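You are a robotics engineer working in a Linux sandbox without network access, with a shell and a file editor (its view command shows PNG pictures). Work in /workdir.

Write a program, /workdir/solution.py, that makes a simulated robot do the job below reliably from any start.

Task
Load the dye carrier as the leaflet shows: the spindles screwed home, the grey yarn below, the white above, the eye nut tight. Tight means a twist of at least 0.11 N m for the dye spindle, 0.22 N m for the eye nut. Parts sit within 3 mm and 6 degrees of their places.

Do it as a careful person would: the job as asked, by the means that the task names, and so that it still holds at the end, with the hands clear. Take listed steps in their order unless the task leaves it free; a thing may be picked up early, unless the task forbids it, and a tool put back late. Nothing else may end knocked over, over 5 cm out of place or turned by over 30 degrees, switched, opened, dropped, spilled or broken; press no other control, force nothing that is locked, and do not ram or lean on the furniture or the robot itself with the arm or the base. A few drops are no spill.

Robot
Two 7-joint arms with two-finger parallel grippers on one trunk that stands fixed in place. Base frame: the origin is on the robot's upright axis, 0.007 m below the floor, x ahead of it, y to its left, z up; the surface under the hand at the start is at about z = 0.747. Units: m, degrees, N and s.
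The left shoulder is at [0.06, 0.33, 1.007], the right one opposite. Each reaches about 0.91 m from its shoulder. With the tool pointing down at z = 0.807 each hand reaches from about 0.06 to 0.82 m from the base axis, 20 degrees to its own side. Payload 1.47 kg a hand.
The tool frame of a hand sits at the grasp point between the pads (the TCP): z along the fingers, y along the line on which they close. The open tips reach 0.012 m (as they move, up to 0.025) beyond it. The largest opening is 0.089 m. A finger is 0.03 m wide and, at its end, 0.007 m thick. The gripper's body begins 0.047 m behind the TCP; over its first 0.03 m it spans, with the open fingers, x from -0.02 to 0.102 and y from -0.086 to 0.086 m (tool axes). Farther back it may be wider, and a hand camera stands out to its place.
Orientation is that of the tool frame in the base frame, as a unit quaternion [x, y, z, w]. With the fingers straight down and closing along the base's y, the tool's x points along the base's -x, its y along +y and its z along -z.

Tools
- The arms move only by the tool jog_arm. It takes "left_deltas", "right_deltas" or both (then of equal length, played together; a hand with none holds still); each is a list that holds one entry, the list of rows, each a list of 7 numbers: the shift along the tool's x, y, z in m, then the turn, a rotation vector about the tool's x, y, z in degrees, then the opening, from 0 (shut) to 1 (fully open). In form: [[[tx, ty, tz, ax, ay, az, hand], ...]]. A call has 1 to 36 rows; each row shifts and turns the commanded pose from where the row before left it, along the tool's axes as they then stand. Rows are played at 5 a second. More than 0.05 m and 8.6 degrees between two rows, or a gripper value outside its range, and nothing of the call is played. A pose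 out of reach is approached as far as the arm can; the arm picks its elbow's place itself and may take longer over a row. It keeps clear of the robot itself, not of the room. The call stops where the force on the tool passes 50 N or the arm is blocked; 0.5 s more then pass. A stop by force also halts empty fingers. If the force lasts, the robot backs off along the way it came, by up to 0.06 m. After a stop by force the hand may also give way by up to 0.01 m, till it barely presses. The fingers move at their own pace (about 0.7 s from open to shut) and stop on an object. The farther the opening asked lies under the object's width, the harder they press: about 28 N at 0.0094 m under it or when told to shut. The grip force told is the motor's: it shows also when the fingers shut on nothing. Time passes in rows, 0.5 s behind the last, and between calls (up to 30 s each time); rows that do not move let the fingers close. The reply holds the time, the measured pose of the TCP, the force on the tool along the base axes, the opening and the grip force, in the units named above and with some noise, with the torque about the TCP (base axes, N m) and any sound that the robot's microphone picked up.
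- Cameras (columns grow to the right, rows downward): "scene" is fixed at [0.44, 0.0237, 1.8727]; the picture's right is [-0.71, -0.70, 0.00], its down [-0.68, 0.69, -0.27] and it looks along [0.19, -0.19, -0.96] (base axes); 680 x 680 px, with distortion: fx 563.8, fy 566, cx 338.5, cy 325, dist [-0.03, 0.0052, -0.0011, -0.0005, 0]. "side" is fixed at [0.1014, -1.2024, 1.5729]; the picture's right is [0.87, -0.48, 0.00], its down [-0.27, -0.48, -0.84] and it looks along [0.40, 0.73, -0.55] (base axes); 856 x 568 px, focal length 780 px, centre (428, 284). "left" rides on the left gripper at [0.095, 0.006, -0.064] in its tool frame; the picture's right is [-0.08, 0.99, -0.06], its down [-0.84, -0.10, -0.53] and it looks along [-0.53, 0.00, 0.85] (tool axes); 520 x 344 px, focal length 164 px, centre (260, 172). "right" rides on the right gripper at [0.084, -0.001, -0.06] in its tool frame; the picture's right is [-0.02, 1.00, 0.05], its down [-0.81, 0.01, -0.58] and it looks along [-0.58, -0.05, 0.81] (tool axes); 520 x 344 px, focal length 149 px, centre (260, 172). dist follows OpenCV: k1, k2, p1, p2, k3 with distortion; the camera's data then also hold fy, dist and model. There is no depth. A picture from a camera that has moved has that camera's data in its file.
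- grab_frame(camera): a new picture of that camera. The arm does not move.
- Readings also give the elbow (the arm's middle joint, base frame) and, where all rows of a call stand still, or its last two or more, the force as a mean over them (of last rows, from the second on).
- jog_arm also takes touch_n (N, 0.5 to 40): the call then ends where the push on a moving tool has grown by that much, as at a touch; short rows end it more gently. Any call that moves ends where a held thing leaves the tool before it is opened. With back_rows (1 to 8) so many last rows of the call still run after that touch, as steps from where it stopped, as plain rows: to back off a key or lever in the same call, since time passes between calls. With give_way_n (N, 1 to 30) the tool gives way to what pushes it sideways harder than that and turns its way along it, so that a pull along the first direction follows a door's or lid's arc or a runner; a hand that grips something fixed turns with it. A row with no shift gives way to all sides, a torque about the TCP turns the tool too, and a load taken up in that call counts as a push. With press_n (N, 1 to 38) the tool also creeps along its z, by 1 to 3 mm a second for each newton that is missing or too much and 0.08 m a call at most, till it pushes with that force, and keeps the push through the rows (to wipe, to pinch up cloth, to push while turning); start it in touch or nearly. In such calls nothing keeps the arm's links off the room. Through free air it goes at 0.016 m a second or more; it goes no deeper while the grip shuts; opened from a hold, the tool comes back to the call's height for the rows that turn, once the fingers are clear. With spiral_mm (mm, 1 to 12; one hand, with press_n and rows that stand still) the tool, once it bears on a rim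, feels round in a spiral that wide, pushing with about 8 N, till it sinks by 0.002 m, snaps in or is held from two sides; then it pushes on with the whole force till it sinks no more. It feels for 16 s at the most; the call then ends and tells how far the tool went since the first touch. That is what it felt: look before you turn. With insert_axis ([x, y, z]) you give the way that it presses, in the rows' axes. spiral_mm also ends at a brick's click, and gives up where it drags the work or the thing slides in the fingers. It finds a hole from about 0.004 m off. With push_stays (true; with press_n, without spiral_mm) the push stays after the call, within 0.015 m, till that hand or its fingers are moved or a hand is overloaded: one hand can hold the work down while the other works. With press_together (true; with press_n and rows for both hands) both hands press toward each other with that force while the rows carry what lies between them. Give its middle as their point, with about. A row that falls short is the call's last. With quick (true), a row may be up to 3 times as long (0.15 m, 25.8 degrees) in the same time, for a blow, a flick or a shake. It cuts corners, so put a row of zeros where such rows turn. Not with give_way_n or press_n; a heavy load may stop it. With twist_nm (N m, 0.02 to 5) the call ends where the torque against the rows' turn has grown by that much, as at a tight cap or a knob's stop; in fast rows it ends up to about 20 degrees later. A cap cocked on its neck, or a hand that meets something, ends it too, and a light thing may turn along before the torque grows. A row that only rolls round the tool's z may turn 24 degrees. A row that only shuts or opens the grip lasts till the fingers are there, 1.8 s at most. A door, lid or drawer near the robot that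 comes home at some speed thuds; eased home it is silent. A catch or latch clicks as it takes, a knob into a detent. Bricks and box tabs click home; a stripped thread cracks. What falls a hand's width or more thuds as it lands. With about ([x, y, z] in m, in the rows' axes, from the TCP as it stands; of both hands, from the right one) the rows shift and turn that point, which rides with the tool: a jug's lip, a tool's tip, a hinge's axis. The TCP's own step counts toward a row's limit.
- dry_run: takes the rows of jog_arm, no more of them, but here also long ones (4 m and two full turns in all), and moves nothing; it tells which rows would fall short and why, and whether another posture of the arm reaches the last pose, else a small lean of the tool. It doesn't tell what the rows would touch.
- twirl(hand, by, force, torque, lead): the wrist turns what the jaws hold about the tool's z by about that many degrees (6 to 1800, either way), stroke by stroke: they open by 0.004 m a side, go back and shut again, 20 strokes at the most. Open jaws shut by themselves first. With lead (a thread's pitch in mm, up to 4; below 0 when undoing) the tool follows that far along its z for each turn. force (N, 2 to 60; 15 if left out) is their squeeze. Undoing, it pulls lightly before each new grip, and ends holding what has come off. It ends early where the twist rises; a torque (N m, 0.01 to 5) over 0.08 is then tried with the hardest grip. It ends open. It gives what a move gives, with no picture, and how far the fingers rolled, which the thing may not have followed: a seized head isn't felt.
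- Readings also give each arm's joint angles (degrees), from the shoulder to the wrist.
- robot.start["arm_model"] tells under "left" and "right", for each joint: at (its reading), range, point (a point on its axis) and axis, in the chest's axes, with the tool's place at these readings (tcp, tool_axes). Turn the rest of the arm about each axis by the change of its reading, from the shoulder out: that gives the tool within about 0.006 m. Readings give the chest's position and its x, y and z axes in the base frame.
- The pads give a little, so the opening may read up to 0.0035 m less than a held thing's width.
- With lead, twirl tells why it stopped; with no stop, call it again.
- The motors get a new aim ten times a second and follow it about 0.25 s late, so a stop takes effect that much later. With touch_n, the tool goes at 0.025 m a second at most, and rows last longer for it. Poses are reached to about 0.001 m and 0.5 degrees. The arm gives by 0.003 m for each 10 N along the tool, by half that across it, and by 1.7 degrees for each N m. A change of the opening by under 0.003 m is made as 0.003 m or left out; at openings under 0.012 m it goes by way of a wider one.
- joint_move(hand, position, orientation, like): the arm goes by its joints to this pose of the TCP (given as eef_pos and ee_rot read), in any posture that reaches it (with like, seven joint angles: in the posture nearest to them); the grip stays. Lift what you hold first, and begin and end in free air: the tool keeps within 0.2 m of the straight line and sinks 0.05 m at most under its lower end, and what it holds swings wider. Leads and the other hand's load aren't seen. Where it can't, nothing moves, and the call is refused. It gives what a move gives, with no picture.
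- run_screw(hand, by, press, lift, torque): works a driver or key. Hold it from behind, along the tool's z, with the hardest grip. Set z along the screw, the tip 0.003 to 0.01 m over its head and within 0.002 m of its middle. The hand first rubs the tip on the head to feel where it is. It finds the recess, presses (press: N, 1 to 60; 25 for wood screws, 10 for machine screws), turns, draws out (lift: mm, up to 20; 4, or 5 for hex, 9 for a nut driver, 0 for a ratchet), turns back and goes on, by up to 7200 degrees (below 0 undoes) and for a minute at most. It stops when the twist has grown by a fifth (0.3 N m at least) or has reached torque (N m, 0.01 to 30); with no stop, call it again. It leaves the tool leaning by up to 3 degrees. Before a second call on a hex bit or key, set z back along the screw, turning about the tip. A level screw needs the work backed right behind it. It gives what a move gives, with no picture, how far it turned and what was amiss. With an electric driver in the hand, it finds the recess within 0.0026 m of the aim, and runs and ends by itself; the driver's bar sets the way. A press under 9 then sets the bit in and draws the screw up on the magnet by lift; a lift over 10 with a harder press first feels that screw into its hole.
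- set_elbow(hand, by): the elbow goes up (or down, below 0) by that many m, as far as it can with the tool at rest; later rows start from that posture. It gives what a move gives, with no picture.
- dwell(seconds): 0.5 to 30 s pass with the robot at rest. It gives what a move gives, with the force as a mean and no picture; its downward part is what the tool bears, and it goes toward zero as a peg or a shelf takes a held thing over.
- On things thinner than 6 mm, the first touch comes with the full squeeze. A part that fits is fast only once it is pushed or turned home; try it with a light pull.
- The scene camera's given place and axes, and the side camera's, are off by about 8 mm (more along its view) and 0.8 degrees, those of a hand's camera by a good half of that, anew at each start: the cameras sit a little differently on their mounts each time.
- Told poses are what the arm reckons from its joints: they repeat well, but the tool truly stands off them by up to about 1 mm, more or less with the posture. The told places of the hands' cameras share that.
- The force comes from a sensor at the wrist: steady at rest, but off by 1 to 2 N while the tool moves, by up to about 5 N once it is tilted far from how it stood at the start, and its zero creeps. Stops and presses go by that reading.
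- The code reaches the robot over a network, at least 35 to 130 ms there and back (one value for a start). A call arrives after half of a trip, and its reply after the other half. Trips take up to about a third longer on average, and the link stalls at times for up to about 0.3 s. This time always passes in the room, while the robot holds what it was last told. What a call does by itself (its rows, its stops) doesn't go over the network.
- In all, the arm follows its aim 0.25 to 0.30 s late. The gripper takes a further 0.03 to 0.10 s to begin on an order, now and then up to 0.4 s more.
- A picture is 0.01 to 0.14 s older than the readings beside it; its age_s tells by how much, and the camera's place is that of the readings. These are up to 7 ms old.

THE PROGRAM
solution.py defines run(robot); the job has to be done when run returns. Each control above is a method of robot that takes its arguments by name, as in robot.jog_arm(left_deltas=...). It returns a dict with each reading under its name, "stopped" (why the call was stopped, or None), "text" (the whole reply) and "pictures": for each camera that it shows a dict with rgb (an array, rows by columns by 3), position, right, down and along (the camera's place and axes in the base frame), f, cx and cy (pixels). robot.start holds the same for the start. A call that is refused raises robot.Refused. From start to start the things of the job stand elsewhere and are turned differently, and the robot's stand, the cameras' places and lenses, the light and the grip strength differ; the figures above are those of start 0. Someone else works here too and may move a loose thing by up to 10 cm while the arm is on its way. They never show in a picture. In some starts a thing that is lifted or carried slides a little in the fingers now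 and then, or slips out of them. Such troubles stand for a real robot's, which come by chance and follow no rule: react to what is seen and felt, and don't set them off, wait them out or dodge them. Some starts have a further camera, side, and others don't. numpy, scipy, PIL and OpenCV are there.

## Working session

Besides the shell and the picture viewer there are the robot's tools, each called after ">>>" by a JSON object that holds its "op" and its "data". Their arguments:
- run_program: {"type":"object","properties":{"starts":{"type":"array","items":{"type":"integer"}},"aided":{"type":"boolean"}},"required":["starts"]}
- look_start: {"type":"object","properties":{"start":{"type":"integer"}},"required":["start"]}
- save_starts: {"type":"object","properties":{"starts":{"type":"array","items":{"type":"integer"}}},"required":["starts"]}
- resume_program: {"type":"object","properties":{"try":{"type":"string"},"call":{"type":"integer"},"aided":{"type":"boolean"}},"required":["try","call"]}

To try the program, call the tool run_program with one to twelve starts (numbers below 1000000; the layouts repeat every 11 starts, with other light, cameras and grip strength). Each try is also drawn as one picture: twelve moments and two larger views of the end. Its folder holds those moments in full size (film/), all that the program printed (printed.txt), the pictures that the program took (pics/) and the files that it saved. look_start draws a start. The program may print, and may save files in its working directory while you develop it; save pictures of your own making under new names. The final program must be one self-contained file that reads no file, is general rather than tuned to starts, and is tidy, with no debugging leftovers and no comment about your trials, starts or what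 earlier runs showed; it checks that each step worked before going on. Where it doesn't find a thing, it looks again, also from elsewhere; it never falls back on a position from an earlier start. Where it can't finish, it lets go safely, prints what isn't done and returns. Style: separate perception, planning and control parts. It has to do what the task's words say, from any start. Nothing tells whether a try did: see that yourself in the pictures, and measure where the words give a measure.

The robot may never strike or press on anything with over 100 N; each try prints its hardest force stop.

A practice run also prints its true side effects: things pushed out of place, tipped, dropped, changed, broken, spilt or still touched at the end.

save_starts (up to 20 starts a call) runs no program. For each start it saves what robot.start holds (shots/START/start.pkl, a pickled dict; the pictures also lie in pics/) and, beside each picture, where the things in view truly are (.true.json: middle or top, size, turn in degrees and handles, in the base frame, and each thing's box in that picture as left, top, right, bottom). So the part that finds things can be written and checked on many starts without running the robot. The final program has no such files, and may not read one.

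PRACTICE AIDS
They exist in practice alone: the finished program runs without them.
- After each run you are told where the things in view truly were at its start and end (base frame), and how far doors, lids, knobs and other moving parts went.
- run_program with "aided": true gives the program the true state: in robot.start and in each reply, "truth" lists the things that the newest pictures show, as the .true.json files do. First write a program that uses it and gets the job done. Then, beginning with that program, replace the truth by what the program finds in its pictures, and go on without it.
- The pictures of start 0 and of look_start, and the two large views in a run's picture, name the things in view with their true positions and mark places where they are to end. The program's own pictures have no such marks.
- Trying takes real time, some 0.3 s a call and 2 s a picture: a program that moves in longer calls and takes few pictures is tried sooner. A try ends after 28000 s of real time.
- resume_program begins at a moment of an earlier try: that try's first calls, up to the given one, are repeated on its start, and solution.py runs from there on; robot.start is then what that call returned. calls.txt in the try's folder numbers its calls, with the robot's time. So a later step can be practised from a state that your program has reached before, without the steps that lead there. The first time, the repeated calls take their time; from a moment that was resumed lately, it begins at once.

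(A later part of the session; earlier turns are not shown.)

```bash
cd /workdir && cat src/80_job.py
```

```text
# ======================================================================================================================
# Control: both hands at the table
# ======================================================================================================================

MOUNT_SLACK = (0.004, 0.004, 0.01, 0.5, 0.5, 0.5)
CALIBRATION_VIEWS = ((0, -140, 0.15), (0, -50, 0.2), (30, 0, 0.17), (0, 50, 0.14), (0, 140, 0.19))


class Workshop:
    """Both hands at the table: looking, fetching and laying down."""

    def __init__(self, robot):
        self.link = Link(robot)
        self.hands = [Hand(side, self.link) for side in ("left", "right")]
        self.arms = [hand.arm for hand in self.hands]
        self.scene = Scene()
        self.planner = Planner(self.scene, self.arms, failed=[])
        self.place_of_trouble = TABLE_MIDDLE.mean(0)

    def hand_of(self, arm):
        return self.hands[self.arms.index(arm)]

    def other(self, hand):
        return self.hands[1 - self.hands.index(hand)]

    # Getting about

    def travel(self, hand, posture, alone=True):
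        """Swings a hand to a posture.  Unless the two work together, the other one gets out of the way first."""
        if posture is None:
            raise Mishap(f"the {hand.side} arm doesn't reach")
        if alone:
            self.park(self.other(hand))
        cloud = np.vstack([self.planner.cloud(), self.other(hand).bulk])
        route = Router(hand.arm, hand.width, hand.load, cloud, self.scene.table).route(hand.posture, posture)
        if route is None:
            raise Mishap(f"the {hand.side} arm has no clear way")
        for waypoint in route:
            hand.swing(waypoint)

    def is_parked(self, hand):
        return hand.pose.gap(hand.arm.pose(PARKED))[0] < 0.03

    def park(self, hand):
        if not self.is_parked(hand):
            self.travel(hand, PARKED, alone=False)

    def let_go(self, hand):
        """Frees a hand, wherever it is, and draws it back.  What it holds is laid down, unless that is stuck fast."""
        self.place_of_trouble, hand.aim = hand.pose.p, hand.pose
        if hand.load is not None:
            base, held = self.scene.base, hand.held
            rise = base.foot + base.height + 0.03 - held.foot if held.is_near(base) else 0.02
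            if rise <= 0 or not hand.play(hand.line([hand.aim.shifted(rise * Z)], SLOW), touch_n=12):
                return self.lay_down(hand)
        hand.open(max(hand.opening, hand.width + 0.012))
        hand.play(hand.line([hand.aim.shifted(0.07 * unit(0.5 * Z - hand.aim.z))], SLOW), touch_n=12)
        self.park(hand)

    def withdraw(self):
        """Brings both hands, empty, out of the way."""
        for hand in sorted(self.hands, key=lambda hand: (hand.load is not None, -abs(hand.pose.p[1]))):
            if not self.is_parked(hand):
                self.let_go(hand)
                self.park(hand)

    # Looking and measuring

    def survey(self):
        for hand in sorted(self.hands, key=lambda hand: -abs(hand.pose.p[1])):
            self.park(hand)
        view = View(self.link.picture("scene"))
        view.table_tone = view.tone_at(TABLE_MIDDLE)
        self.scene.read_overhead(view)
        if self.scene.base is None:
            raise Mishap("the base isn't to be seen")

    def look_from(self, hand, posture):
        hand.open(FULL_WIDTH)
        self.travel(hand, posture)
        return hand.look()

    def lacks(self, kind):
        return len(self.scene.parts(kind)) < len(self.scene.wanted([kind]))

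    def find(self, kind):
        """The loose parts of a kind.  If one is lacking, it is sought from above, then with the hands' cameras."""
        if self.lacks(kind):
            self.survey()
        for arm, posture in self.planner.lookouts(self.place_of_trouble) if self.lacks(kind) else ():
            self.scene.seek(self.look_from(self.hand_of(arm), posture), kind)
            if not self.lacks(kind):
                break
        if not self.scene.parts(kind):
            raise Mishap(f"no {kind.name} is to be seen")
        return self.scene.parts(kind)

    def touch(self, hand, point, doubt):
        """The height of the surface at a point, which may be `doubt` off, as felt with the shut finger tips."""
        tips = point + finger_tip(0) * Z
        above = tips + (doubt + 0.05) * Z
        if norm(level(hand.pose.p - point)) > 0.006:
            self.travel(hand, hand.arm.posture(Pose(above, axes(-Z, point - hand.arm.shoulder))))
        hand.open(0.0)
        pose = Pose(tips, axes(-Z, hand.aim.x))
        hand.move(pose.shifted(doubt * Z))
        if doubt > 0.02 and hand.feel(pose.shifted(-doubt * Z)):
            hand.move(hand.aim.shifted(0.003 * Z))
        if not hand.feel(hand.aim.shifted(-min(2 * doubt, 0.04) * Z), speed=CREEP):
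            raise Mishap(f"the {hand.side} fingers felt nothing where something should be")
        height = hand.pose.p[2] - finger_tip(0)
        hand.move(pose.at_height(above[2]))
        return height

    def touch_table(self):
        """Feels the table at bare places, till two of them agree on its height."""
        heights, felt = [], []
        while len(heights) < 2 or heights[1] - heights[0] > 0.003:
            places = [(cost + 4 * norm(place - (0.5, 0, place[2])), place, hand) for hand in self.hands
                      for cost, place in self.planner.free_places(0.045, [hand.arm], felt)]
            if not places:
                raise Mishap("there is no bare place at which to touch the table")
            _, place, hand = min(places, key=lambda entry: entry[0])
            heights = sorted([*heights, self.touch(hand, place, 0.04)])
            felt.append((place, place, 0.03))
        self.scene.set_table(np.mean(heights[:2]))

    def look_at_base(self):
        """Finds the base with the nearer hand's camera."""
        base = self.scene.base
        hand = min(self.hands, key=lambda hand: norm(base.pose.p - hand.arm.shoulder))
        outward = bearing(base.pose.p - hand.arm.shoulder)
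        for lean, turn in product((15, 30), (0, 60, -60)):
            posture = self.planner.viewing(hand.arm, base.middle, lean, outward + turn, 0.18)
            if posture is not None and self.scene.read_close(self.look_from(hand, posture), base, 0.05):
                return
        raise Mishap("the base isn't where it was")

    def calibrate(self, hand):
        """Looks at the base from all sides, which tells both how the camera sits and where the base stands.

        The first hand to do so also feels how high the post is, and so how large the kit.
        """
        scene, base = self.scene, self.scene.base
        outward = bearing(base.pose.p - hand.arm.shoulder)
        postures = [self.planner.viewing(hand.arm, base.middle, lean, outward + turn, distance)
                    for lean, turn, distance in CALIBRATION_VIEWS]
        views = [self.look_from(hand, posture) for posture in postures if posture is not None]
        slack = Slack((0.01, 0.01, 0), (0, 0, 5), 0.02, MOUNT_SLACK)
        found = scene.locate(views[0], base, 0.03, 0.05) if len(views) > 2 else None
        found = found and fit(views, found, slack, (9, 7, 5, 3, 2))
        if found is None or found.score < 0.6:
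            raise Mishap(f"the base doesn't show clearly to the {hand.side} camera")
        base.pose = found.pose
        if not scene.base_measured:
            scale = (self.touch(hand, found.point(POST_TOP * Z), 0.012) - scene.table) / POST_TOP
            if abs(scale - found.scale) > 0.04:
                raise Mishap("the post isn't as high as it looks")
            scene.set_scale(scale)
        base.pose = fit(views, base, replace(slack, scale=0), (5, 3, 2, 1.5, 1.5)).pose
        hand.mount, hand.calibrated, scene.base_measured = views[0].mount, True, True

    # Making ready

    def bring_base(self):
        """Slides the base to where the arms reach all of it, and measures it there."""
        for _ in range(6):
            self.look_at_base()
            way, blockers = self.planner.base_way()
            if norm(way[-1] - way[0]) < 0.025 and self.planner.workers:
                break
            strips = [(a, b, self.scene.base.radius + 0.02) for a, b in zip(way, way[1:])]
            for thing in blockers:
                self.shift(thing, strips)
            self.slide_base(way[1], strips)
        if not self.planner.workers:
            raise Mishap("the base is out of reach")
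        for hand in map(self.hand_of, self.planner.workers):
            if not hand.calibrated:
                self.calibrate(hand)

    def slide_base(self, goal, keep_clear):
        base = self.scene.base
        plan = self.make_room(lambda planner: planner.sliding(goal), base.pose.p, keep_clear)
        if plan is None:
            raise Mishap("there is no room to take hold of the base")
        hand, grasp = self.hand_of(plan.arm), plan.option
        hand.open(grasp.opening)
        self.travel(hand, plan.posture)
        if hand.feel(grasp.pose, 5):
            raise Mishap("the hand met something on its way to the post")
        self.scene.forget_survey(base)
        hand.grip(grasp.width)
        stopped = hand.play(hand.line([grasp.pose.shifted(level(goal - base.pose.p))], SLOW))
        base.pose = base.pose.shifted(level(hand.pose.p - grasp.pose.p))
        if stopped:
            raise Mishap("the base doesn't slide")
        hand.open(grasp.opening)
        hand.aim = hand.pose
        hand.move(replace(grasp, pose=hand.aim).hover, speed=0.08)

    def make_room(self, planning, point, keep_clear=(), staying=()):
        """What planning(planner) gives, once the loose parts that stand in its way have been moved off the point."""
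        plan = planning(self.planner)
        blockers = self.planner.blockers(planning, point, staying) if plan is None else []
        for thing in blockers:
            self.shift(thing, [*keep_clear, (point, point, norm(thing.middle - point) + 0.05)], staying)
        return planning(self.planner) if blockers else plan

    # Taking and laying down

    def pick(self, thing, plan, square):
        """Looks at a thing from above, takes it and lifts it.  Gives the hand, or None if the look showed no way."""
        hand = self.hand_of(plan.arm)
        for _ in range(4):
            view = self.look_from(hand, plan.posture)
            if not self.scene.read_close(view, thing, 0.005 if hand.calibrated else 0.02):
                raise Mishap(f"the {thing.kind.name} isn't where it was")
            for kind in filter(self.lacks, PARTS):
                self.scene.seek(view, kind)
            if square and hand.arm not in self.planner.takers(thing):
                return None
            plan = self.planner.grasp(thing, [hand.arm], square, hand.posture)
            if plan is None:
                return None
            distance, angle = hand.pose.gap(plan.option.hover)
            if distance < 0.03 and angle < 25 and np.abs(plan.posture - hand.posture).max() < 40:
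                break
        else:
            self.travel(hand, plan.posture)
        grasp = plan.option
        self.planner.failed.append(grasp)
        self.descend(hand, grasp)
        hand.grip(grasp.width)
        self.planner.failed.clear()
        hand.hold(thing)
        self.scene.take(thing)
        if square and thing.stands:
            hand.note_load()
        hand.move(hand.aim.shifted(0.015 * Z), grasp.hover, speed=0.08)
        return hand

    def descend(self, hand, grasp):
        """Brings the open fingers down round a thing.  If they belong just over the table, they feel for it first."""
        hand.opening = grasp.opening
        hand.move(grasp.hover, grasp.pose.toward(grasp.hover, 0.7))
        near = grasp.pose.shifted(0.003 * Z)
        grounded = lowest(gripper_boxes(grasp.width), grasp.pose) < self.scene.table + 2 * FLOOR_GAP
        if hand.feel(near if grounded else grasp.pose, 4) and hand.pose.gap(grasp.pose)[0] > 0.002:
            raise Mishap(f"the {hand.side} fingers came down on something")
        if grounded:
            swing_down = (finger_tip(grasp.width) - finger_tip(hand.width)) * -grasp.pose.z[2]
            if not hand.feel(grasp.pose.shifted(-(swing_down + 0.005) * Z), 3, CREEP):
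                raise Mishap("the table wasn't felt")
            hand.move(grasp.pose.at_height(hand.pose.p[2] + swing_down + FLOOR_GAP))

    def lay_down(self, hand, keep_clear=()):
        """Lays what a hand holds on a free place of the table."""
        for _ in range(3):
            plans = (self.planner.setting_down(hand.arm, hand.posture, hand.load, hand.width, keep_clear, share)
                     for share in (1, 0.6, 0))
            plan = next(filter(None, plans), None)
            if plan is None:
                break
            pose, thing = plan.option @ hand.load.pose.inverse(), hand.load.at(plan.option)
            self.travel(hand, plan.posture)
            hand.move(pose.shifted(0.055 * Z))
            if not hand.feel(pose.shifted(0.003 * Z)):
                hand.feel(pose.shifted(-0.006 * Z), speed=CREEP)
            if hand.pose.p[2] < pose.p[2] + 0.012:
                self.scene.loose.append(thing)
                hand.open(hand.width + 0.012)
                hand.move(hand.aim.shifted(HOVER * unit(Z - 2 * pose.z)), speed=0.1)
                return
            hand.move(pose.shifted(HOVER * Z))
            hand.load = read_load(hand.look(), hand.load, hand.pose)
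            keep_clear = [*keep_clear, (thing.middle, thing.middle, thing.extent + 0.05)]
        raise Mishap(f"there is no place for the {hand.load.kind.name}")

    def shift(self, thing, keep_clear=(), staying=()):
        """Moves a thing, unless that has been done, to a free place where it can be taken squarely."""
        for _ in range(3):
            if thing not in self.scene.loose:
                return
            plan = self.make_room(lambda planner: planner.grasp(thing, self.arms, False),
                                  thing.middle, keep_clear, [*staying, thing])
            if plan is None:
                break
            hand = self.pick(thing, plan, False)
            if hand is not None:
                return self.lay_down(hand, keep_clear)
        raise Mishap(f"there is no way to take the {thing.kind.name}")

    def fetch(self, kind):
        """Has a worker hold a part of this kind upright and from above; gives the hand.

        A part that has come to lie on the base goes first.
        """
        planner, base = self.planner, self.scene.base
        for _ in range(6):
            parts = self.find(kind)
            parts = [thing for thing in parts if norm(level(thing.middle - base.middle)) < base.radius + 0.01] or parts
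            plans = [(planner.grasp(thing, planner.takers(thing), True), thing) for thing in parts]
            plans = [(plan.cost + self.is_parked(self.hand_of(plan.arm)), plan, thing) for plan, thing in plans if plan]
            if not plans:
                self.shift(next((thing for thing in parts if planner.grasp(thing, self.arms, False)), parts[0]))
                continue
            _, plan, thing = min(plans, key=lambda entry: entry[0])
            hand = self.pick(thing, plan, True)
            if hand is not None:
                return hand if thing.stands else self.pass_over(hand)
        raise Mishap(f"there is no way to take a {kind.name}")

    def pass_over(self, giver):
        """One hand turns its load upright, and the other takes it from above; gives that hand."""
        taker = self.other(giver)
        plan = self.planner.passing(giver.arm, giver.posture, giver.load, giver.width, taker.arm)
        if plan is None:
            raise Mishap(f"there is no room to pass the {giver.load.kind.name} on")
        posture, hold = plan.option
        self.travel(giver, posture)
        giver.load = read_load(giver.look(), giver.load, giver.pose)
        taker.open(hold.opening)
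        self.travel(taker, plan.posture, alone=False)
        giver.check_load()
        thing = giver.held
        pose = thing.pose @ hold.pose
        taker.move(pose.shifted(-0.045 * pose.z))
        if taker.feel(pose, 3):
            raise Mishap(f"the {taker.side} fingers came down on something")
        taker.grip(hold.width)
        giver.open(giver.width + 0.02)
        taker.hold(thing)
        giver.move(giver.aim.shifted(-0.06 * giver.aim.z))
        self.park(giver)
        taker.check_load()
        taker.note_load()
        return taker
```

```bash
cd /workdir && cat src/70_hand.py && cat src/40_survey.py
```

```text
# ======================================================================================================================
# Control: one hand
# ======================================================================================================================

ROW_TIME = 0.2
MOST_ROWS = 36
TURN_PER_ROW = 8.4
ROLL_PER_ROW = 23.5
FAST, SLOW, CREEP = 0.15, 0.025, 0.008


class Mishap(Exception):
    """A step didn't go as it should have."""


class Refusal(Mishap):
    """The robot refused a call, and nothing moved."""


class Link:
    """The robot's controls, and its latest readings."""

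    def __init__(self, robot):
        self.robot, self.readings = robot, robot.start

    def call(self, control, **arguments):
        try:
            reply = getattr(self.robot, control)(**arguments)
        except self.robot.Refused as refusal:
            raise Refusal(f"{control} was refused: {refusal}") from refusal
        if "left_eef_pos" in reply:
            self.readings = reply
        return reply

    def picture(self, camera):
        return self.call("grab_frame", camera=camera)["pictures"][camera]


class Hand:
    """Moves one hand and checks the outcome.

    `aim` is the pose last commanded, from which the next rows go on.  `load` is what it holds, in the tool's frame.
    """

    def __init__(self, side, link):
        self.side, self.link = side, link
        self.arm = Arm(side, link.robot.start)
        self.aim, self.opening = self.pose, self.width
        self.load, self.load_width, self.load_look = None, 0.0, None
        self.mount, self.calibrated, self.table_tone = Pose(), False, None

    def reading(self, name):
        return np.array(self.link.readings[f"{self.side}_{name}"])

    @property
    def pose(self):
        return Pose(self.reading("eef_pos"), Rotation.from_quat(self.reading("ee_rot")).as_matrix())

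    @property
    def posture(self):
        return self.reading("joint angles")

    @property
    def width(self):
        return float(self.reading("width"))

    @property
    def force(self):
        return self.reading("wrist_force")

    @property
    def held(self):
        return self.load.at(self.pose @ self.load.pose)

    @property
    def bulk(self):
        """Points on the arm, the gripper and its load."""
        held = [self.held.skin] if self.load else []
        return np.vstack([self.arm.limbs(self.posture), self.pose.apply(self.arm.skin(self.width)), *held])

    def look(self):
        """A picture from the hand's camera, with the gripper as a blind."""
        hulls = np.array([Box(low, high).hulls[0] for low, high in gripper_boxes(self.width)])
        blinds = placed_hulls(hulls, self.pose, grown=0.001 if self.calibrated else 0.005)
        view = View(self.link.picture(self.side), self.mount, blinds, self.table_tone)
        if self.table_tone is None:
            self.table_tone = view.table_tone = view.tone_at(TABLE_MIDDLE)
        return view

    def check_load(self):
        if self.load is not None and self.width < self.load_width - 0.006:
            name, self.load = self.load.kind.name, None
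            raise Mishap(f"the {name} slipped out of the {self.side} hand")

    def check_arrival(self, stopped, tolerance=0.004):
        distance, angle = self.pose.gap(self.aim)
        if stopped or distance > tolerance or angle > 3:
            self.aim = self.pose
            raise Mishap(f"the {self.side} hand " + (f"was stopped: {stopped}" if stopped else "fell short of its aim"))

    def next_row(self, pose):
        """The row that takes the aim on to a pose.  The aim keeps account of how the robot rounds it."""
        step = self.aim.inverse() @ pose
        shift, turn = np.round(step.p, 4), np.round(rotation_vector(step.R), 2)
        self.aim = self.aim @ Pose(shift, rotation(turn))
        return [float(number) for number in (*shift, *turn, min(self.opening / FULL_WIDTH, 1))]

    def play(self, poses, **options):
        """Plays one row for each pose; gives the reason for a stop, if there was one."""
        for first in range(0, len(poses), MOST_ROWS):
            path = [self.aim, *poses[first:first + MOST_ROWS]]
            rows = [self.next_row(pose) for pose in path[1:]]
            reply = self.link.call("jog_arm", **{f"{self.side}_deltas": [rows]}, **options)
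            if reply["stopped"] and "touch_n" in options:
                way = unit(path[-1].p - path[0].p)
                self.aim = min(path, key=lambda pose: norm(pose.p - self.pose.p))
                self.aim = self.aim.shifted(way * ((self.pose.p - self.aim.p) @ way))
            elif reply["stopped"]:
                self.aim = self.pose
            elif "press_n" in options:
                self.aim = self.aim.at_height(self.pose.p[2])
            self.check_load()
            if reply["stopped"]:
                return reply["stopped"]
        return None

    def line(self, poses, speed):
        """Poses a row apart on straight lines from the aim through these."""
        path = []
        for before, after in zip([self.aim, *poses], poses):
            distance, angle = before.gap(after)
            count = int(np.ceil(max(distance / (speed * ROW_TIME), angle / TURN_PER_ROW, 1)))
            path += [before.toward(after, (k + 1) / count) for k in range(count)]
        return path

    def move(self, *poses, speed=FAST, tolerance=0.004):
        stopped = self.play(self.line(poses, speed))
        if not stopped and self.pose.gap(self.aim)[0] > 0.0015 and norm(self.force) < 4:
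            self.aim = self.pose
            stopped = self.play(self.line(poses[-1:], SLOW))
        self.check_arrival(stopped, tolerance)

    def settle(self, pose):
        """Goes to a pose, and nudges the aim till the tool stands right over or under it."""
        self.move(pose)
        for _ in range(4):
            error = level(pose.p - self.pose.p)
            if norm(error) < 0.0006:
                break
            self.play([self.aim.shifted(0.6 * error)])

    def feel(self, pose, force=3.0, speed=SLOW):
        """Goes toward a pose till something is touched; tells whether it was."""
        idle = self.force
        if self.play(self.line([pose], speed), touch_n=force):
            return True
        if self.pose.gap(self.aim)[0] > 0.002 and norm(self.force - idle) > 2.5:
            self.aim = self.pose
            return True
        self.check_arrival(None)
        return False

    def is_held_fast(self):
        """Whether the tool stays where it is under a light upward pull."""
        height = self.pose.p[2]
        self.play(self.line([self.aim.shifted(0.009 * Z)], CREEP), touch_n=8)
        return self.pose.p[2] < height + 0.002

    def turn(self, angle, axis, lead=0.0, rate=TURN_PER_ROW, **options):
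        """Turns clockwise, seen from above, about the upright through `axis`, sinking by `lead` in each full turn."""
        return self.play([self.aim.turned(rotation(-done * Z), axis).shifted(-lead * done / 360 * Z)
                          for done in spaced(0, angle, rate)[1:]], **options)

    def roll(self, angle, lead=0.0, rate=ROLL_PER_ROW, **options):
        """Rolls about the tool's own z, which may go faster than other turns."""
        return self.play([self.aim @ Pose(lead * done / 360 * Z, rotation(done * Z))
                          for done in spaced(0, angle, rate)[1:]], **options)

    def twist(self, axis):
        """The clockwise twist that the sensor reads about the upright through a point."""
        return (self.reading("wrist_torque") + np.cross(self.pose.p - axis, self.force))[2]

    def wrench(self, axis, width, torque, arc, step):
        """Grips, and turns step by step till the twist, read at rest, is this torque; tells whether it came to that."""
        idle = self.twist(axis)
        self.grip(width)
        for _ in range(int(arc / step)):
            self.turn(step, axis)
            if self.twist(axis) - idle > torque:
                self.link.call("dwell", seconds=0.5)
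                if self.twist(axis) - idle > torque:
                    return True
        return False

    def joint_move(self, posture):
        """Goes to a posture in one leg; tells whether the robot agreed to."""
        pose = self.arm.pose(posture)
        try:
            reply = self.link.call("joint_move", hand=self.side, position=pose.p.tolist(), like=posture.tolist(),
                                   orientation=Rotation.from_matrix(pose.R).as_quat().tolist())
        except Refusal:
            return False
        self.aim = pose
        self.check_load()
        self.check_arrival(reply["stopped"], 0.008)
        return True

    def swing(self, posture, splits=4):
        """Goes to a posture by the joints, in legs short enough for the robot to accept."""
        first = self.posture
        if np.abs(posture - first).max() < 0.3 or self.arm.keeps_near_line(first, posture) and self.joint_move(posture):
            return
        if splits:
            self.swing((first + posture) / 2, splits - 1)
            self.swing(posture, splits - 1)
        elif self.feel(self.arm.pose(posture), 8):
            raise Mishap(f"the {self.side} hand met something on its way")

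    def open(self, width):
        self.load = None
        width = min(width, FULL_WIDTH)
        if abs(width - self.opening) > 0.001:
            self.opening = width
            self.play([self.aim])

    def shuts_on(self, width):
        """Shuts the fingers hard; tells whether there is something of this width between them."""
        self.opening = width - 0.014 if width > 0.027 else 0.0
        self.play([self.aim])
        self.load_width = self.width
        return abs(self.width + 0.001 - width) < 0.005

    def grip(self, width):
        if not self.shuts_on(width):
            raise Mishap(f"the {self.side} hand shut to {self.width * 1000:.0f} mm, not on {width * 1000:.0f} mm")

    def hold(self, thing):
        """Notes that this thing is between the pads, which have centred it."""
        load = self.pose.inverse() @ thing.pose
        load = load.turned(swing(load.z, load.z * (1, 0, 1)), np.zeros(3))
        self.load = thing.at(load.shifted(-load.p[1] * Y))

    def note_load(self):
        """Notes how the load looks now, so that even a small slide shows later."""
        self.load_look = read_load(self.look(), self.load, self.pose)

    def follow_load(self, view):
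        """The ways in which the load may sit, the likelier first: as it was taken, and as it seems to have slid."""
        before, seen = self.load_look, read_load(view, self.load_look, self.pose)
        if norm(seen.skin - before.skin).max() < 0.0015:
            return [self.load]
        slid = self.load.at(seen.pose @ before.pose.inverse() @ self.load.pose)
        return [slid, self.load] if seen.score > max(0.8 * before.score, 0.6) else [self.load, slid]
# ======================================================================================================================
# Perception: what lies on the table
# ======================================================================================================================

TABLE_GUESS = 0.742
TABLE_MIDDLE = np.array(list(product(spaced(0.35, 0.85, 0.02), spaced(-0.56, 0.56, 0.02), [TABLE_GUESS])))
SEARCH_ORDER = ((SPACER, WASHER), (WHITE, GREY), (STAR,), (CONE, SPINDLE, NUT))
PARTS = [kind for kinds in SEARCH_ORDER for kind in kinds]
SCALES = (0.93, 0.98, 1.03, 1.08)
SPINDLE_TILTS = (74, 78, 82, 85, 88, 91, 94, 97, 101, 106)
LEAST_MATCH = {"steel": 0.36, "polished": 0.45, "wood": 0.6, "print": 0.55, "grey": 0.42, "white": 0.42,
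               "black": 0.42, "orange": 0.3, "yellow": 0.3}


def blobs(mask, least_area):
    """The masks of the connected patches of at least this area, largest first."""
    _, labels, stats, _ = cv2.connectedComponentsWithStats(mask.astype(np.uint8))
    areas = stats[1:, cv2.CC_STAT_AREA]
    return [labels == 1 + k for k in np.argsort(-areas)[:16] if areas[k] >= least_area]


def round_peak(values, radius):
    """The mask of a disc round the highest value."""
    return cv2.circle(np.zeros(values.shape, np.uint8), cv2.minMaxLoc(values)[3], int(radius), 1, -1)


def best_of(things):
    return max(things, key=lambda thing: thing.score, default=None)


def is_found(thing):
    return thing is not None and thing.score >= LEAST_MATCH[thing.kind.colour]


def ways_to_lie(thing, in_doubt):
    """Guesses at how a thing lies: about as thought or, if that is in doubt, in any way that looks alike from afar."""
    if in_doubt and (thing.kind is NUT or thing.kind.shape is PACKAGE):
        return [thing.turned(R @ thing.pose.R.T).resting_on(thing.foot) for R in thing.kind.attitudes()]
    turns = (0,) if thing.stands and len(thing.kind.rests[0][1]) == 1 else (-3, 0, 3)
    flips = (0, 180) if in_doubt and thing.kind is SPINDLE else (0,)
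    return [thing.turned(rotation((turn + flip) * Z)) for turn, flip in product(turns, flips)]


def look_alikes(thing, floor):
    """Ways to lie that a first match can't tell apart: a spindle with an end propped up, the nut a little turned."""
    if thing.kind is SPINDLE:
        across, tilt = unit(np.cross(Z, thing.pose.z)), angle_between(thing.pose.z, Z)
        return [thing.turned(rotation((lean - tilt) * across)).resting_on(floor) for lean in SPINDLE_TILTS]
    return [thing.turned(rotation(turn * Z)) for turn in range(-32, 33, 8)] if thing.kind is NUT else []


def table_corners(view):
    """The corners of the table's top in a picture from above."""
    top = cv2.morphologyEx((view.colours["table"] > 0.5).astype(np.uint8), cv2.MORPH_OPEN, disc(3))
    return cv2.convexHull(cv2.findNonZero(blobs(top, 1)[0].astype(np.uint8)))[:, 0]


class Survey:
    """Finds things in a zone of one picture.  Pixels that one thing explains aren't used again.

    A thing's middle may lie up to `leeway` pixels off the patch that shows of it.
    """

    def __init__(self, view, table, zone, disproved=(), leeway=3):
        self.view, self.table, self.zone, self.disproved, self.leeway = view, table, zone > 0, disproved, leeway

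    def strike_out(self, thing, grown=1):
        self.zone &= ~self.view.silhouette(thing, grown)

    def best_in(self, blob, kind, scale, paint):
        """The thing of this kind that fits best with its middle within the blob's box."""
        left, top, width, height = cv2.boundingRect(blob.astype(np.uint8))
        guesses = []
        for attitude in kind.attitudes():
            thing = Thing(kind, Pose(R=attitude), scale).resting_on(self.table + (BLOCK_TOP if kind is STAR else 0))
            middle = self.view.on_plane((left + width / 2, top + height / 2), thing.middle[2])
            guesses.append(thing.shifted(middle - thing.middle))
        return match_any(self.view, guesses, paint, np.array([width, height]) // 2 + self.leeway)

    def candidates(self, kind, scale, known):
        """The best thing of a kind in each patch of its colour.  `known` keeps them from call to call."""
< truncated lines 335-363 >
...ind, scale, paint), Slack(turn=(0, 0, 5), scale=0.05), (5, 3, 2))
                 for scale in scales]
        thing = best_of(replace(thing, score=match_near(self.view, [thing], 0).score) for thing in sized)
        if not is_found(thing):
            return None
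        self.strike_out(thing, 3 if kind is LEAFLET else 1)
        return thing

    def find_base(self, kind=BASE, scales=SCALES):
        paint = self.view.colours["steel"] * self.zone
        radius = PLATE_RADIUS * self.view.pixels_per_metre(TABLE_MIDDLE.mean(0))
        inner, outer = (disc(share * radius).astype(np.float32) for share in (1.0, 1.35))
        inside, within = (cv2.filter2D(paint, -1, kernel) for kernel in (inner, outer))
        roundness = inside / inner.sum() - (within - inside) / (outer.sum() - inner.sum())
        return self.find_large(kind, round_peak(roundness, radius / 2), paint, scales)

    def find_leaflet(self):
        paint = self.view.colours["print"]
        side = int(0.2 * self.view.pixels_per_metre(TABLE_MIDDLE.mean(0)))
        density = cv2.blur(paint * self.zone, (side, side))
        for _ in range(3):
            peak = round_peak(density, side)
            leaflet = self.find_large(LEAFLET, peak, paint)
            if leaflet is not None:
                return leaflet
            density[peak > 0] = 0
        return None

    def find_block(self, star):
        near = cv2.circle(np.zeros(self.zone.shape, np.uint8), np.rint(self.view.project(star.middle)).astype(int),
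                          int(0.03 * self.view.pixels_per_metre(star.middle)), 1, -1)
        paint = np.maximum(self.view.colours["wood"], self.view.silhouette(star))
        return self.best_in(near, BLOCK, star.scale, paint)

    def find_rack(self, scale):
        """Wood may have the table's colour, so the rack is sought by its holes and edges."""
        view = self.view
        holes = ((view.colours["hole"] > 0.5) & self.zone).astype(np.uint8)
        places = blobs(cv2.dilate(holes, disc(0.04 * view.pixels_per_metre(TABLE_MIDDLE.mean(0)))), 1)
        racks = (self.best_in(place, RACK, scale, view.colours["wood"]) for place in places)
        rack = best_of(match_near(view, [fit([view], rack, Slack(turn=(0, 0, 3), scale=0.04))], 0) for rack in racks)
        return rack if is_found(rack) else None


class Drift:
    """The error of the places that the overhead camera gives, learnt from things that a hand has seen as well."""
    SPREAD = np.array([0.02, 0.02, 0.015, 0.015])

    def __init__(self):
        self.pairs, self.terms = {}, np.zeros(4)

    def basis(self, place):
        x, y, _ = place - TABLE_MIDDLE.mean(0)
        return np.array([[1, 0, x, -y], [0, 1, y, x], [0, 0, 0, 0]]) * self.SPREAD

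    def at(self, place):
        return self.basis(place) @ self.terms

    def learn(self, surveyed, seen):
        self.pairs[tuple(surveyed)] = self.basis(surveyed), level(seen - surveyed)
        bases, errors = map(np.array, zip(*self.pairs.values()))
        weights = np.ones(len(errors))
        for _ in range(5):
            weighted = bases * weights[:, None, None] / 0.003 ** 2
            normal = np.einsum("nij,nik->jk", weighted, bases) + np.eye(4)
            self.terms = np.linalg.solve(normal, np.einsum("nij,ni->j", weighted, errors))
            weights = 1 / (1 + (norm(bases @ self.terms - errors) / 0.004) ** 2)


class Scene:
    """What is known of the table and the things on it.

    `mounted` parts are in the base's frame.  `surveyed` holds the places that the overhead camera gave, and `unseen`
    the things that no hand has looked at since.  `missed` are things that weren't there when a hand looked.
    """

    def __init__(self):
        self.table, self.corners = TABLE_GUESS, None
        self.base, self.base_measured = None, False
        self.mounted, self.loose, self.fixtures = [], [], {}
        self.drift, self.surveyed, self.unseen, self.missed = Drift(), {}, set(), []

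    @property
    def scale(self):
        return self.base.scale

    @property
    def on_base(self):
        return [thing.at(self.base.pose @ thing.pose) for thing in self.mounted]

    def parts(self, kind):
        return [thing for thing in self.loose if thing.kind is kind]

    def wanted(self, kinds):
        """One entry for each part of these kinds that isn't mounted yet."""
        return [kind for kind in kinds for _ in range(kind.count - sum(thing.kind is kind for thing in self.mounted))]

    def things(self, but=()):
        everything = [self.base, *self.on_base, *self.loose, *self.fixtures.values()]
        return [thing for thing in everything if thing is not None and thing not in but]

    def covers(self, target):
        """The hulls of the neighbours that may hide some of a thing."""
        near = [thing.hulls(-0.0003) for thing in self.things([target]) if thing.is_near(target, 0.02)]
        return np.concatenate(near) if near else None

    def edge_distance(self, point):
        """How far inside the table's edge a point is."""
        return cv2.pointPolygonTest(self.corners[:, :2].astype(np.float32), tuple(map(float, point[:2])), True)

    def floor_under(self, thing, tolerance):
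        """The height of the table, the block or the base's plate if the thing lies on it, else of its own foot."""
        on_plate = thing.kind is not self.base.kind and norm(level(thing.middle - self.base.middle)) < self.base.radius
        steps = [PLATE_TOP] if on_plate else [0, BLOCK_TOP] if thing.kind is STAR else [0]
        floor = min((self.table + step * self.scale for step in steps), key=lambda z: abs(z - thing.foot))
        return floor if thing.foot - floor < tolerance else thing.foot

    def forget_survey(self, thing):
        self.surveyed.pop(thing, None)
        self.unseen.discard(thing)

    def take(self, thing):
        self.forget_survey(thing)
        self.loose.remove(thing)

    def set_table(self, z):
        for thing in self.things():
            thing.pose = thing.pose.shifted((z - self.table) * Z)
        self.table = z

    def set_scale(self, scale):
        for thing in [self.base, *self.loose]:
            thing.scale = scale

    def survey_error(self, place):
        """What has to be added to a place that the overhead camera gives."""
        return self.drift.at(place) + (self.table - TABLE_GUESS) * Z

    def as_surveyed(self, thing):
        return thing.shifted(-self.survey_error(thing.middle))

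    def correct_unseen(self):
        for thing in self.unseen:
            place = self.surveyed[thing]
            thing.pose = thing.pose.shifted(place + self.survey_error(place) - thing.middle)

    def read_overhead(self, view):
        """Finds everything anew in a picture from above that no arm is in."""
        corners = table_corners(view)
        zone = cv2.fillConvexPoly(np.zeros(view.size[::-1], np.uint8), corners, 1)
        survey = Survey(view, TABLE_GUESS, zone, list(map(self.as_surveyed, self.missed)))
        leaflet = survey.find_leaflet()
        if self.base_measured:
            self.follow_base(survey)
        else:
            self.base = survey.find_base()
        if self.base is None:
            return
        self.corners = view.on_plane(corners, TABLE_GUESS)
        self.loose = [thing for kinds in SEARCH_ORDER for thing in survey.find(self.wanted(kinds), self.scale)]
        fixtures = list(filter(None, [leaflet, survey.find_rack(self.scale)]))
        if BLOCK not in self.fixtures:
            fixtures += map(survey.find_block, self.parts(STAR))
        self.fixtures.update({thing.kind: thing for thing in fixtures})
        fresh = self.loose + fixtures + ([] if self.base_measured else [self.base])
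        self.surveyed = {thing: thing.middle for thing in fresh}
        self.unseen = set(fresh)
        self.correct_unseen()

    def follow_base(self, survey):
        """Strikes the base and its parts out of a survey, and notices if it has been moved."""
        view, base = survey.view, self.base
        seen = match_near(view, [self.as_surveyed(base)], 0.012)
        found = Survey(view, TABLE_GUESS, survey.zone).find_base(base.kind, (self.scale,))
        if found is not None and norm(level(found.middle - seen.middle)) > 0.012 and found.score > seen.score:
            yaw = bearing(base.pose.x) + wrapped(bearing(found.pose.x) - bearing(base.pose.x), 120)
            seen = found.at(Pose(found.pose.p, rotation(yaw * Z)))
            base.pose = seen.pose.shifted(self.survey_error(seen.middle))
        for thing in [seen] + [thing.at(seen.pose @ thing.pose) for thing in self.mounted]:
            survey.strike_out(thing, 4)

    def seek(self, view, kind):
        """Looks for a part of this kind in all of a hand's picture, also on the base's plate."""
        pixels = np.dstack(np.meshgrid(*map(np.arange, view.size)))
        places = view.on_plane(pixels, self.table)
        zone = norm(level(places - view.pose.p)) < 0.35
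        for a, b in zip(self.corners, np.roll(self.corners, 1, 0)):
            inward = np.cross(Z, b - a)
            zone &= ((places - a) @ inward) * ((self.corners.mean(0) - a) @ inward) > 0
        known = [replace(self.base, kind=POST_AND_BOSSES), *self.things([self.base])]
        view = copy(view)
        view.blinds = np.concatenate([view.blinds] + [thing.hulls() for thing in known])
        survey = Survey(view, self.table, zone, self.missed, leeway=12)
        for thing in known:
            survey.strike_out(thing)
        for thing in survey.find([kind] * 3, self.scale):
            found = self.locate(view, thing, 0.005, 0.015)
            if found and found.score > (0.55 if kind is NUT else 0.7) and view.shows(found.skin).mean() > 0.35:
                self.loose.append(found)
                return

    def lies_alone(self, thing, place):
        """Whether a thing, if it were at this place, would have nothing under it to prop it up."""
        footprint = cKDTree(place.skin[:, :2])
        return all(footprint.query(other.skin[:, :2])[0].min() > 0.006
                   for other in self.things([thing]) if other.kind is not LEAFLET and other.is_near(place))

    def locate(self, view, thing, distance, tolerance, in_doubt=False):
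        """Seeks a thing near its place in a hand's picture.  `tolerance` is how far off heights may seem in it."""
        covers = self.covers(thing)
        found = match_near(view, ways_to_lie(thing, in_doubt), distance, covers)
        if not is_found(found):
            return None
        doubt = 0.25 * self.lies_alone(thing, found)

        def refined(guess, rise, lean, reaches=(2, 1.5) if thing.kind is SPINDLE else (4, 3, 2, 1.5)):
            guess = match_near(view, ways_to_lie(guess, False), 0.012, covers)
            guess = fit([view], guess, Slack((0.004, 0.004, rise), (lean, lean, 5)), reaches, covers=covers)
            sight = guess.middle - view.pose.p
            return guess.shifted(sight * (self.floor_under(guess, tolerance) - guess.foot) / sight[2])

        def merit(guess):
            clarity = fit([view], guess, Slack(), (1.5,), covers=covers).score
            return clarity + match_near(view, [guess], 0, covers).score - doubt * ramp(guess.propping, 0, 3)

        lean = 0 if found.stands else 15 if thing.kind is NUT else 4
        others = [refined(guess, 0.0002, lean / 50) for guess in look_alikes(found, self.table)]
        if thing.kind is STAR:
            propped = refined(found, 0.008, 6, (8, 6, 5, 4, 3, 2, 1.5))
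            others = [propped] if propped.propping > 3 else []
        return max([refined(found, 0.008, lean), *others], key=merit)

    def read_close(self, view, target, tolerance):
        """Brings a thing and its neighbours up to date from a hand's picture.  Tells whether it is there."""
        near = [thing for thing in [*self.loose, *self.fixtures.values()]
                if thing is not target and thing.kind is not LEAFLET and thing.is_near(target, 0.08)
                and view.shows(thing.skin[::10]).mean() > 0.7]
        for thing in [target, *near]:
            distance = 0.05 if not self.drift.pairs else 0.02 if thing in self.unseen or thing is target else 0.01
            found = self.locate(view, thing, distance, tolerance, in_doubt=thing is target)
            if found is None and thing is target:
                self.missed.append(replace(target))
                return False
            if found is not None:
                thing.pose, thing.score = found.pose, found.score
                self.unseen.discard(thing)
                if thing in self.surveyed:
                    self.drift.learn(self.surveyed[thing], thing.middle)
                    self.correct_unseen()
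        return True

    def read_base(self, view, held=None):
        """Brings the base's place up to date from a calibrated hand's picture.  Tells whether it is there."""
        base, best = self.base, None
        for start in (base, match_near(view, [base], 0.03)):
            covers = [part.at(start.pose @ part.pose).hulls(0.001) for part in self.mounted if part.kind is not SPINDLE]
            covers += [] if held is None else [held.hulls(0.002)]
            found = fit([view], start, Slack((0.003, 0.003, 0), (0, 0, 2)), (5, 3, 2, 1.5, 1.5),
                        covers=np.concatenate(covers) if covers else None)
            best = found if best is None or found.score > best.score + 0.1 else best
        if best.score > 0.55:
            base.pose, base.score = best.pose, best.score
        return best.score > 0.55

    def height_on_peg(self, view, part):
        """How far above its place a part (in the base's frame) sits on its peg, or None if it isn't there."""
        part = part.at(self.base.pose @ part.pose)
        paint, covers, rises = view.colours[part.kind.colour], self.covers(part), spaced(-0.006, 0.05, 0.002)
        scores = [match(view, part.shifted(rise * Z), paint, 1, covers).score for rise in rises]
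        return rises[np.argmax(scores)] if max(scores) >= LEAST_MATCH[part.kind.colour] else None


def read_load(view, load, tool):
    """How a held thing seems to sit between the pads, along which it may have slid and turned; in the tool's frame."""
    held, best = load.at(tool @ load.pose), None
    slides = [tool.R @ (x, 0, z) for x, z in product(spaced(-0.012, 0.012, 0.003), (-0.005, 0, 0.005, 0.01))]
    leans = [held.turned(rotation(lean * tool.y)) for lean in ((0, -6, 6, -12, 12) if load.kind is SPINDLE else (0,))]
    paint = view.colours[load.kind.colour]
    starts = [max(map(lean.shifted, slides), key=lambda guess: match(view, guess, paint, 1).score) for lean in leans]
    for start in (held, *starts):
        start = start.shifted(-((start.middle - held.middle) @ tool.y) * tool.y)
        found = fit([view], start, Slack((0.004, 0, 0.004), (0, 4, 0)), (5, 3, 2, 1.5, 1.5), tool.R)
        best = found if best is None or found.score > best.score + 0.1 else best
    return best.at(tool.inverse() @ best.pose)
```

```bash
cd /workdir && cat dev/dbg.py && cat dev/spy.py && cat dev/t_close.py && cat go && cat dev/sub.py
```

```text
import sys; sys.path.insert(0,'/workdir/dev')
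from lib import *
import pickle, json, time, glob
from view import mosaic
np.set_printoptions(precision=4,suppress=True,linewidth=170)
def rgb_of(view): return np.clip(np.exp(view.tone)-8,0,255).astype(np.uint8)
def draw(view,things,k=3,crop=None,size=130,rgb=None,covers=None,gamma=1):
    im=rgb_of(view) if rgb is None else rgb
    if gamma!=1: im=(255*(im/255.)**gamma).astype(np.uint8)
    im=cv2.resize(im,None,fx=k,fy=k,interpolation=cv2.INTER_CUBIC)
    cols=[(255,0,0),(0,255,0),(0,255,255),(255,0,255),(255,255,0)]
    for i,t in enumerate(things):
        for p in view.outline(t,covers)[1]:
            x,y=np.rint((p+.5)*k-.5).astype(int); im[y:y+2,x:x+2]=cols[i%5]
    if crop is not None:
        c=(view.project(crop)+.5)*k
        im=cv2.getRectSubPix(im,(int(size*k),int(size*k)),(float(round(c[0]))+.5,float(round(c[1]))+.5))
    return im
def desc(t): return f"{t.kind.name[:14]} p={t.pose.p} yaw={bearing(t.pose.x):.1f} z={np.round(t.pose.z,3)} s={t.scale:.4f} sc={t.score:.2f}"
KINDS={k.name:k for k in (BASE,SPINDLE,GREY,SPACER,WHITE,CONE,STAR,WASHER,NUT,RACK,BLOCK,LEAFLET)}
def unpk(t): return Thing(CARRIER if t[1] else KINDS[t[0]],Pose(t[2],t[3]),t[4])
def load(n,s='*'):
    L=pickle.load(open(glob.glob(f'/workdir/runs/{n:03d}_start{s}/log.pkl')[0],'rb'))
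    for e in L: e['pic']['rgb']=cv2.imdecode(np.frombuffer(e['png'],np.uint8),1)
    return L
def tool(e,h=None):
    h=h or e['cam']; return Pose(e['state'][h+'_eef_pos'],Rotation.from_quat(e['state'][h+'_ee_rot']).as_matrix())
def mkview(e,mount=None):
    if e['cam'] in('scene','side'):
        v=View(e['pic']); v.table_tone=v.tone_at(TABLE_MIDDLE); return v
    hulls=np.array([Box(a,b).hulls[0] for a,b in gripper_boxes(e['state'][e['cam']+'_width'])])
    v=View(e['pic'],mount or Pose(*e['mount']),placed_hulls(hulls,tool(e),grown=.001),e['tone'])
    if e['tone'] is None: v.table_tone=v.tone_at(TABLE_MIDDLE)
    return v
import lib as _lib
class FakeLink:
    def __init__(s): s.readings={}
def ck(n,s,call):
    d=glob.glob(f'/workdir/runs/{n:03d}_start{s}')[0]; L=FakeLink()
    class U(pickle.Unpickler):
        def persistent_load(s,k): return L if k=='link' else getattr(_lib,k)
    W=Job.__new__(Job); W.__dict__.update(U(open(f'{d}/ck/{call}.pkl','rb')).load()); L.readings=getattr(W,'_readings',{}); return W
import pickle as _pk, time as _tm, traceback as _tb, sys as _sys
_LOG=[]; _OUT=open('trace.txt','w')
def say(*a): print(*a,file=_OUT,flush=True)
def _r(v,n=4): return np.round(np.asarray(v,float),n).tolist()
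def desc(t): return f"{t.kind.name[:14]} m={_r(t.middle)} yaw={bearing(t.pose.x):.1f} z={_r(t.pose.z,3)} s={t.scale:.4f} sc={t.score:.2f}"
_call=Link.call
def _spy(self,control,**a):
    st=[f.name for f in _tb.extract_stack()[:-1] if f.name not in('play','call','run','<module>','picture')][-3:]
    try: r=_call(self,control,**a)
    except Exception as e: say('REFUSED',e,_r(a['like'],0) if 'like' in a else '',_r(a['position'],3) if 'position' in a else ''); raise
    Link.n=getattr(Link,'n',0)+1
    if control=='grab_frame':
        W=_W[0]; h=[x for x in W.hands if x.side==a['camera']]
        pk=lambda t:(t.kind.name,t.kind is CARRIER,t.pose.p,t.pose.R,t.scale)
        _LOG.append(dict(n=Link.n,tag='/'.join(st),cam=a['camera'],pic=r['pictures'][a['camera']],truth=r.get('truth'),state={k:v for k,v in self.readings.items() if k not in('pictures','text','truth')},
            mount=(h[0].mount.p,h[0].mount.R) if h else None,tone=h[0].table_tone if h else None,load=pk(h[0].load) if h and h[0].load else None,table=W.scene.table,things=[pk(t) for t in W.scene.things()]))
        say(Link.n,'PIC',len(_LOG)-1,a['camera'],'/'.join(st))
    else:
        h=a.get('hand') or ('left' if 'left_deltas' in a else 'right')
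        ex=[l.replace('the force on the tool changed by as much as was asked; the commanded pose','TOUCH|').split('|')[0][:100] for l in r['text'].split('\n') if not l.startswith(('chest','left_','right_','time')) and 'joints allow' not in l]
        dq=np.abs(np.array(a['like'])-r[h+'_joint angles']).max() if 'like' in a else 0
        say(Link.n,r['time'],h[0],'/'.join(st),*r[h+'_eef_pos'],'F',*r[h+'_wrist_force'],'T',*r[h+'_wrist_torque'],'w',r[h+'_width'],'q7',r[h+'_joint angles'][6],f'dq={dq:.0f}' if dq>5 else '',*ex)
    return r
Link.call=_spy
_W=[]; _init=Workshop.__init__
def _ini(self,robot):
    _W[:]=[self]
    if 'left' not in robot.start.get('pictures',{}) or 'right' not in robot.start['pictures']:
        if 'left_eef_pos' not in robot.start: robot.start.update(robot.dwell(seconds=.5)); Link.n=getattr(Link,'n',0)+1
        robot.start['pictures']={c:robot.grab_frame(camera=c)['pictures'][c] for c in('left','right')}; Link.n=getattr(Link,'n',0)+2
    _init(self,robot)
_CONST={k:v for k,v in list(globals().items()) if isinstance(v,Kind) or isinstance(v,type) and v.__module__==Pose.__module__}
class _P(_pk.Pickler):
    def persistent_id(s,o):
        if isinstance(o,Link): return 'link'
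        if isinstance(o,(Kind,type)): return next((k for k,v in _CONST.items() if v is o),None)
def checkpoint(W,tag='',sfx=''):
    import os; os.makedirs('ck',exist_ok=True); n=getattr(Link,'n',0)
    W._readings={k:v for k,v in W.link.readings.items() if k not in('pictures','text')}
    with open(f'ck/{n}{sfx}.pkl','wb') as f: _P(f).dump(W.__dict__)
    say('CHECKPOINT',n,tag)
def restore(cls,robot,name,n):
    Link.n=n; W=cls(robot)
    class U(_pk.Unpickler):
        def persistent_load(s,k): return W.link if k=='link' else _CONST[k]
    W.__dict__.update(U(open(f'/workdir/runs/{name}/ck/{n}.pkl','rb')).load()); return W
Workshop.__init__=_ini
_rc=Scene.read_close
def _rc2(self,view,target,*a):
    m=target.middle; ok=_rc(self,view,target,*a); tr=_LOG[-1]['truth'] or []
    e=min([target.middle-t['centre'] for t in tr],key=norm,default=np.zeros(3))
    say('   SEE',ok,desc(target),'moved',_r((target.middle-m)*1000,1),'err',_r(e*1000,1)); return ok
Scene.read_close=_rc2
_ro=Scene.read_overhead
def _ro2(self,view):
    _ro(self,view); say('   SURVEY',*[f"{t.kind.name.split()[-1 if t.kind.shape is not PACKAGE else 0]}({t.middle[0]:.2f},{t.middle[1]:.2f},{t.score:.2f})" for t in [self.base,*self.loose,*self.fixtures.values()] if t])
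Scene.read_overhead=_ro2
def dump():
    for e in _LOG:
        if 'rgb' in e['pic']: e['pic']=dict(e['pic']); e['png']=cv2.imencode('.png',e['pic'].pop('rgb'))[1].tobytes()
    _pk.dump(_LOG,open('log.pkl','wb'))
def guarded(f):
    def run(robot):
        try: f(robot)
        except Exception: say(_tb.format_exc()); print(_tb.format_exc()[-90:])
        finally: dump()
    return run

_rb=Scene.read_base
def _rb2(self,view,*a):
    p=self.base.pose; ok=_rb(self,view,*a); say('   BASE',ok,desc(self.base),'moved',_r((self.base.pose.p-p.p)*1000,1)); return ok
Scene.read_base=_rb2
_rl=read_load
def _true(m,name=''): return min([t['centre']-m for t in _LOG[-1]['truth'] or [] if name.split()[-1] in t['name']],key=norm,default=np.zeros(3))
def read_load(view,load,tool):
    s=_rl(view,load,tool); h=[h for h in _W[0].hands if h.side==_LOG[-1]['cam']][0]
    say('   LOAD',load.kind.name,'d',_r((s.middle-load.middle)*1000,1),'rot',_r(rotation_vector(s.pose.R@load.pose.R.T)[1],1),f'sc={s.score:.2f}','TRUE',_r(_true(h.held.middle,load.kind.name)@tool.R*1000,1)); return s
_hp=Scene.height_on_peg
def _hp2(self,view,part):
    r=_hp(self,view,part); p=part.at(self.base.pose@part.pose)
    say('   PEG',part.kind.name,r and round(r,4),'sc',round(match(view,p.shifted((r or 0)*Z),view.colours[p.kind.colour],1,self.covers(p)).score,2),'true',_r(_true(p.middle,part.kind.name)*1000,1)); return r
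Scene.height_on_peg=_hp2
_to=Workshop.touch
def _to2(self,hand,point,d):
    z=_to(self,hand,point,d); say('   TOUCH',_r(point),'rise',_r((z-point[2])*1000,1)); return z
Workshop.touch=_to2
_th=Job.thread_on
def _th2(self,*a):
    r=_th(self,*a); say('   SEATED',r); return r
Job.thread_on=_th2
_ss=Scene.set_scale
def _ss2(self,k):
    say('   SCALE',_r(k),'true',_r([t['size'][2]/.1804 for t in _LOG[0]['truth'] or [] if 'base' in t['name']])); _ss(self,k)
Scene.set_scale=_ss2
_ps=Job.persist
def _ps2(self,method,*a):
    self.done=getattr(self,'done',0); checkpoint(self,f'step {self.done} {method.__name__} '+' '.join(x.name for x in a if isinstance(x,Kind)))
    if self.done>=globals().get('STOP_AT',99): raise SystemError('dev stop')
    ok=_ps(self,method,*a); self.done+=1; return ok
Job.persist=_ps2
def _mi(self,*a):
    Exception.__init__(self,*a); 
    if isinstance(self,Refusal): return
    say('MISHAP',*a); Mishap.n=getattr(Mishap,'n',0)+1; checkpoint(_W[0],'mishap','m')
    if Mishap.n>=globals().get('MAX_MISHAPS',99): raise SystemError(f'dev stop: {a}')
Mishap.__init__=_mi
@guarded
def run(robot):
    if 'RESUME' in globals():
        J=restore(Job,robot,*RESUME); st=Job.steps; k=J.done; Job.steps=lambda s:st(s)[k:]
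    else: J=Job(robot)
    J.run()
exec(open('/workdir/dev/dbg.py').read())
import lib,inspect,re
old=open('/tmp/lib_old.py').read()
import textwrap
ns=dict(vars(lib)); exec(textwrap.dedent(old[old.index('    def locate'):old.index('    def read_close')]),ns); exec(old[old.index('def read_load'):old.index('# ====',old.index('def read_load'))],ns)
kind=KINDS[sys.argv[1]]; out=[]
for d in sorted(glob.glob('/workdir/runs/02[56]_*')):
    n,s=re.findall(r'(\d+)_start(\d+)',d)[0]
    for i,e in enumerate(load(int(n),s)):
        tr=[np.array(t['centre']) for t in e['truth'] or [] if kind.name.split()[-1] in t['name']]
        er=lambda t:'' if t is None or not tr or norm(min((c-t.middle for c in tr),key=norm))>.03 else f' e{norm(min((c-t.middle for c in tr),key=norm))*1000:.1f}'
        if sys.argv[2]=='see' and 'pick' in e['tag'] and not e['load']:
            S=Scene(); th=[unpk(t) for t in e['things']]; S.base=th[0]; S.loose=th[1:]; S.table=e['table']; T=tool(e)
            t=min(th,key=lambda t:norm(t.middle-T.apply((0,0,.095))))
            if t.kind is not kind: continue
            v=mkview(e); t0=time.time(); b=S.locate(v,t,.02,.005,True); dt=time.time()-t0; a=ns['locate'](S,v,t,.02,.005,True)
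        elif sys.argv[2]=='load' and e['load'] and e['load'][0]==kind.name:
            v=mkview(e); l=unpk(e['load']); T=tool(e); t0=time.time(); b=read_load(v,l,T); dt=time.time()-t0; a=ns['read_load'](v,l,T); a,b=a.at(T@a.pose),b.at(T@b.pose)
        else: continue
        if a is None or b is None: out.append(f'{s}/{i} none'); continue
        dd=norm(a.point([0*Z,.1*Z])-b.point([0*Z,.1*Z])).max()
        out.append(f'{b.score:.2f}{er(b)}' if dd<.0015 else f'[{s}/{i} {a.score:.2f}{er(a)} -> {b.score:.2f}{er(b)} d{dd*1000:.0f} tilt{angle_between(a.pose.z,Z):.0f}>{angle_between(b.pose.z,Z):.0f}]')
print(sys.argv[1:],f'{dt:.1f}s',' | '.join(out))
#!/bin/bash
# go "python options" : dev build
cd /workdir; echo "$1" > /tmp/o.py; ./build.sh dev/spy.py /tmp/o.py && python3 -m py_compile solution.py
def sub(f,*pairs):
    s=open('/workdir/'+f).read()
    for a,b in pairs:
        assert a in s,(f,a); s=s.replace(a,b)
    open('/workdir/'+f,'w').write(s)
```

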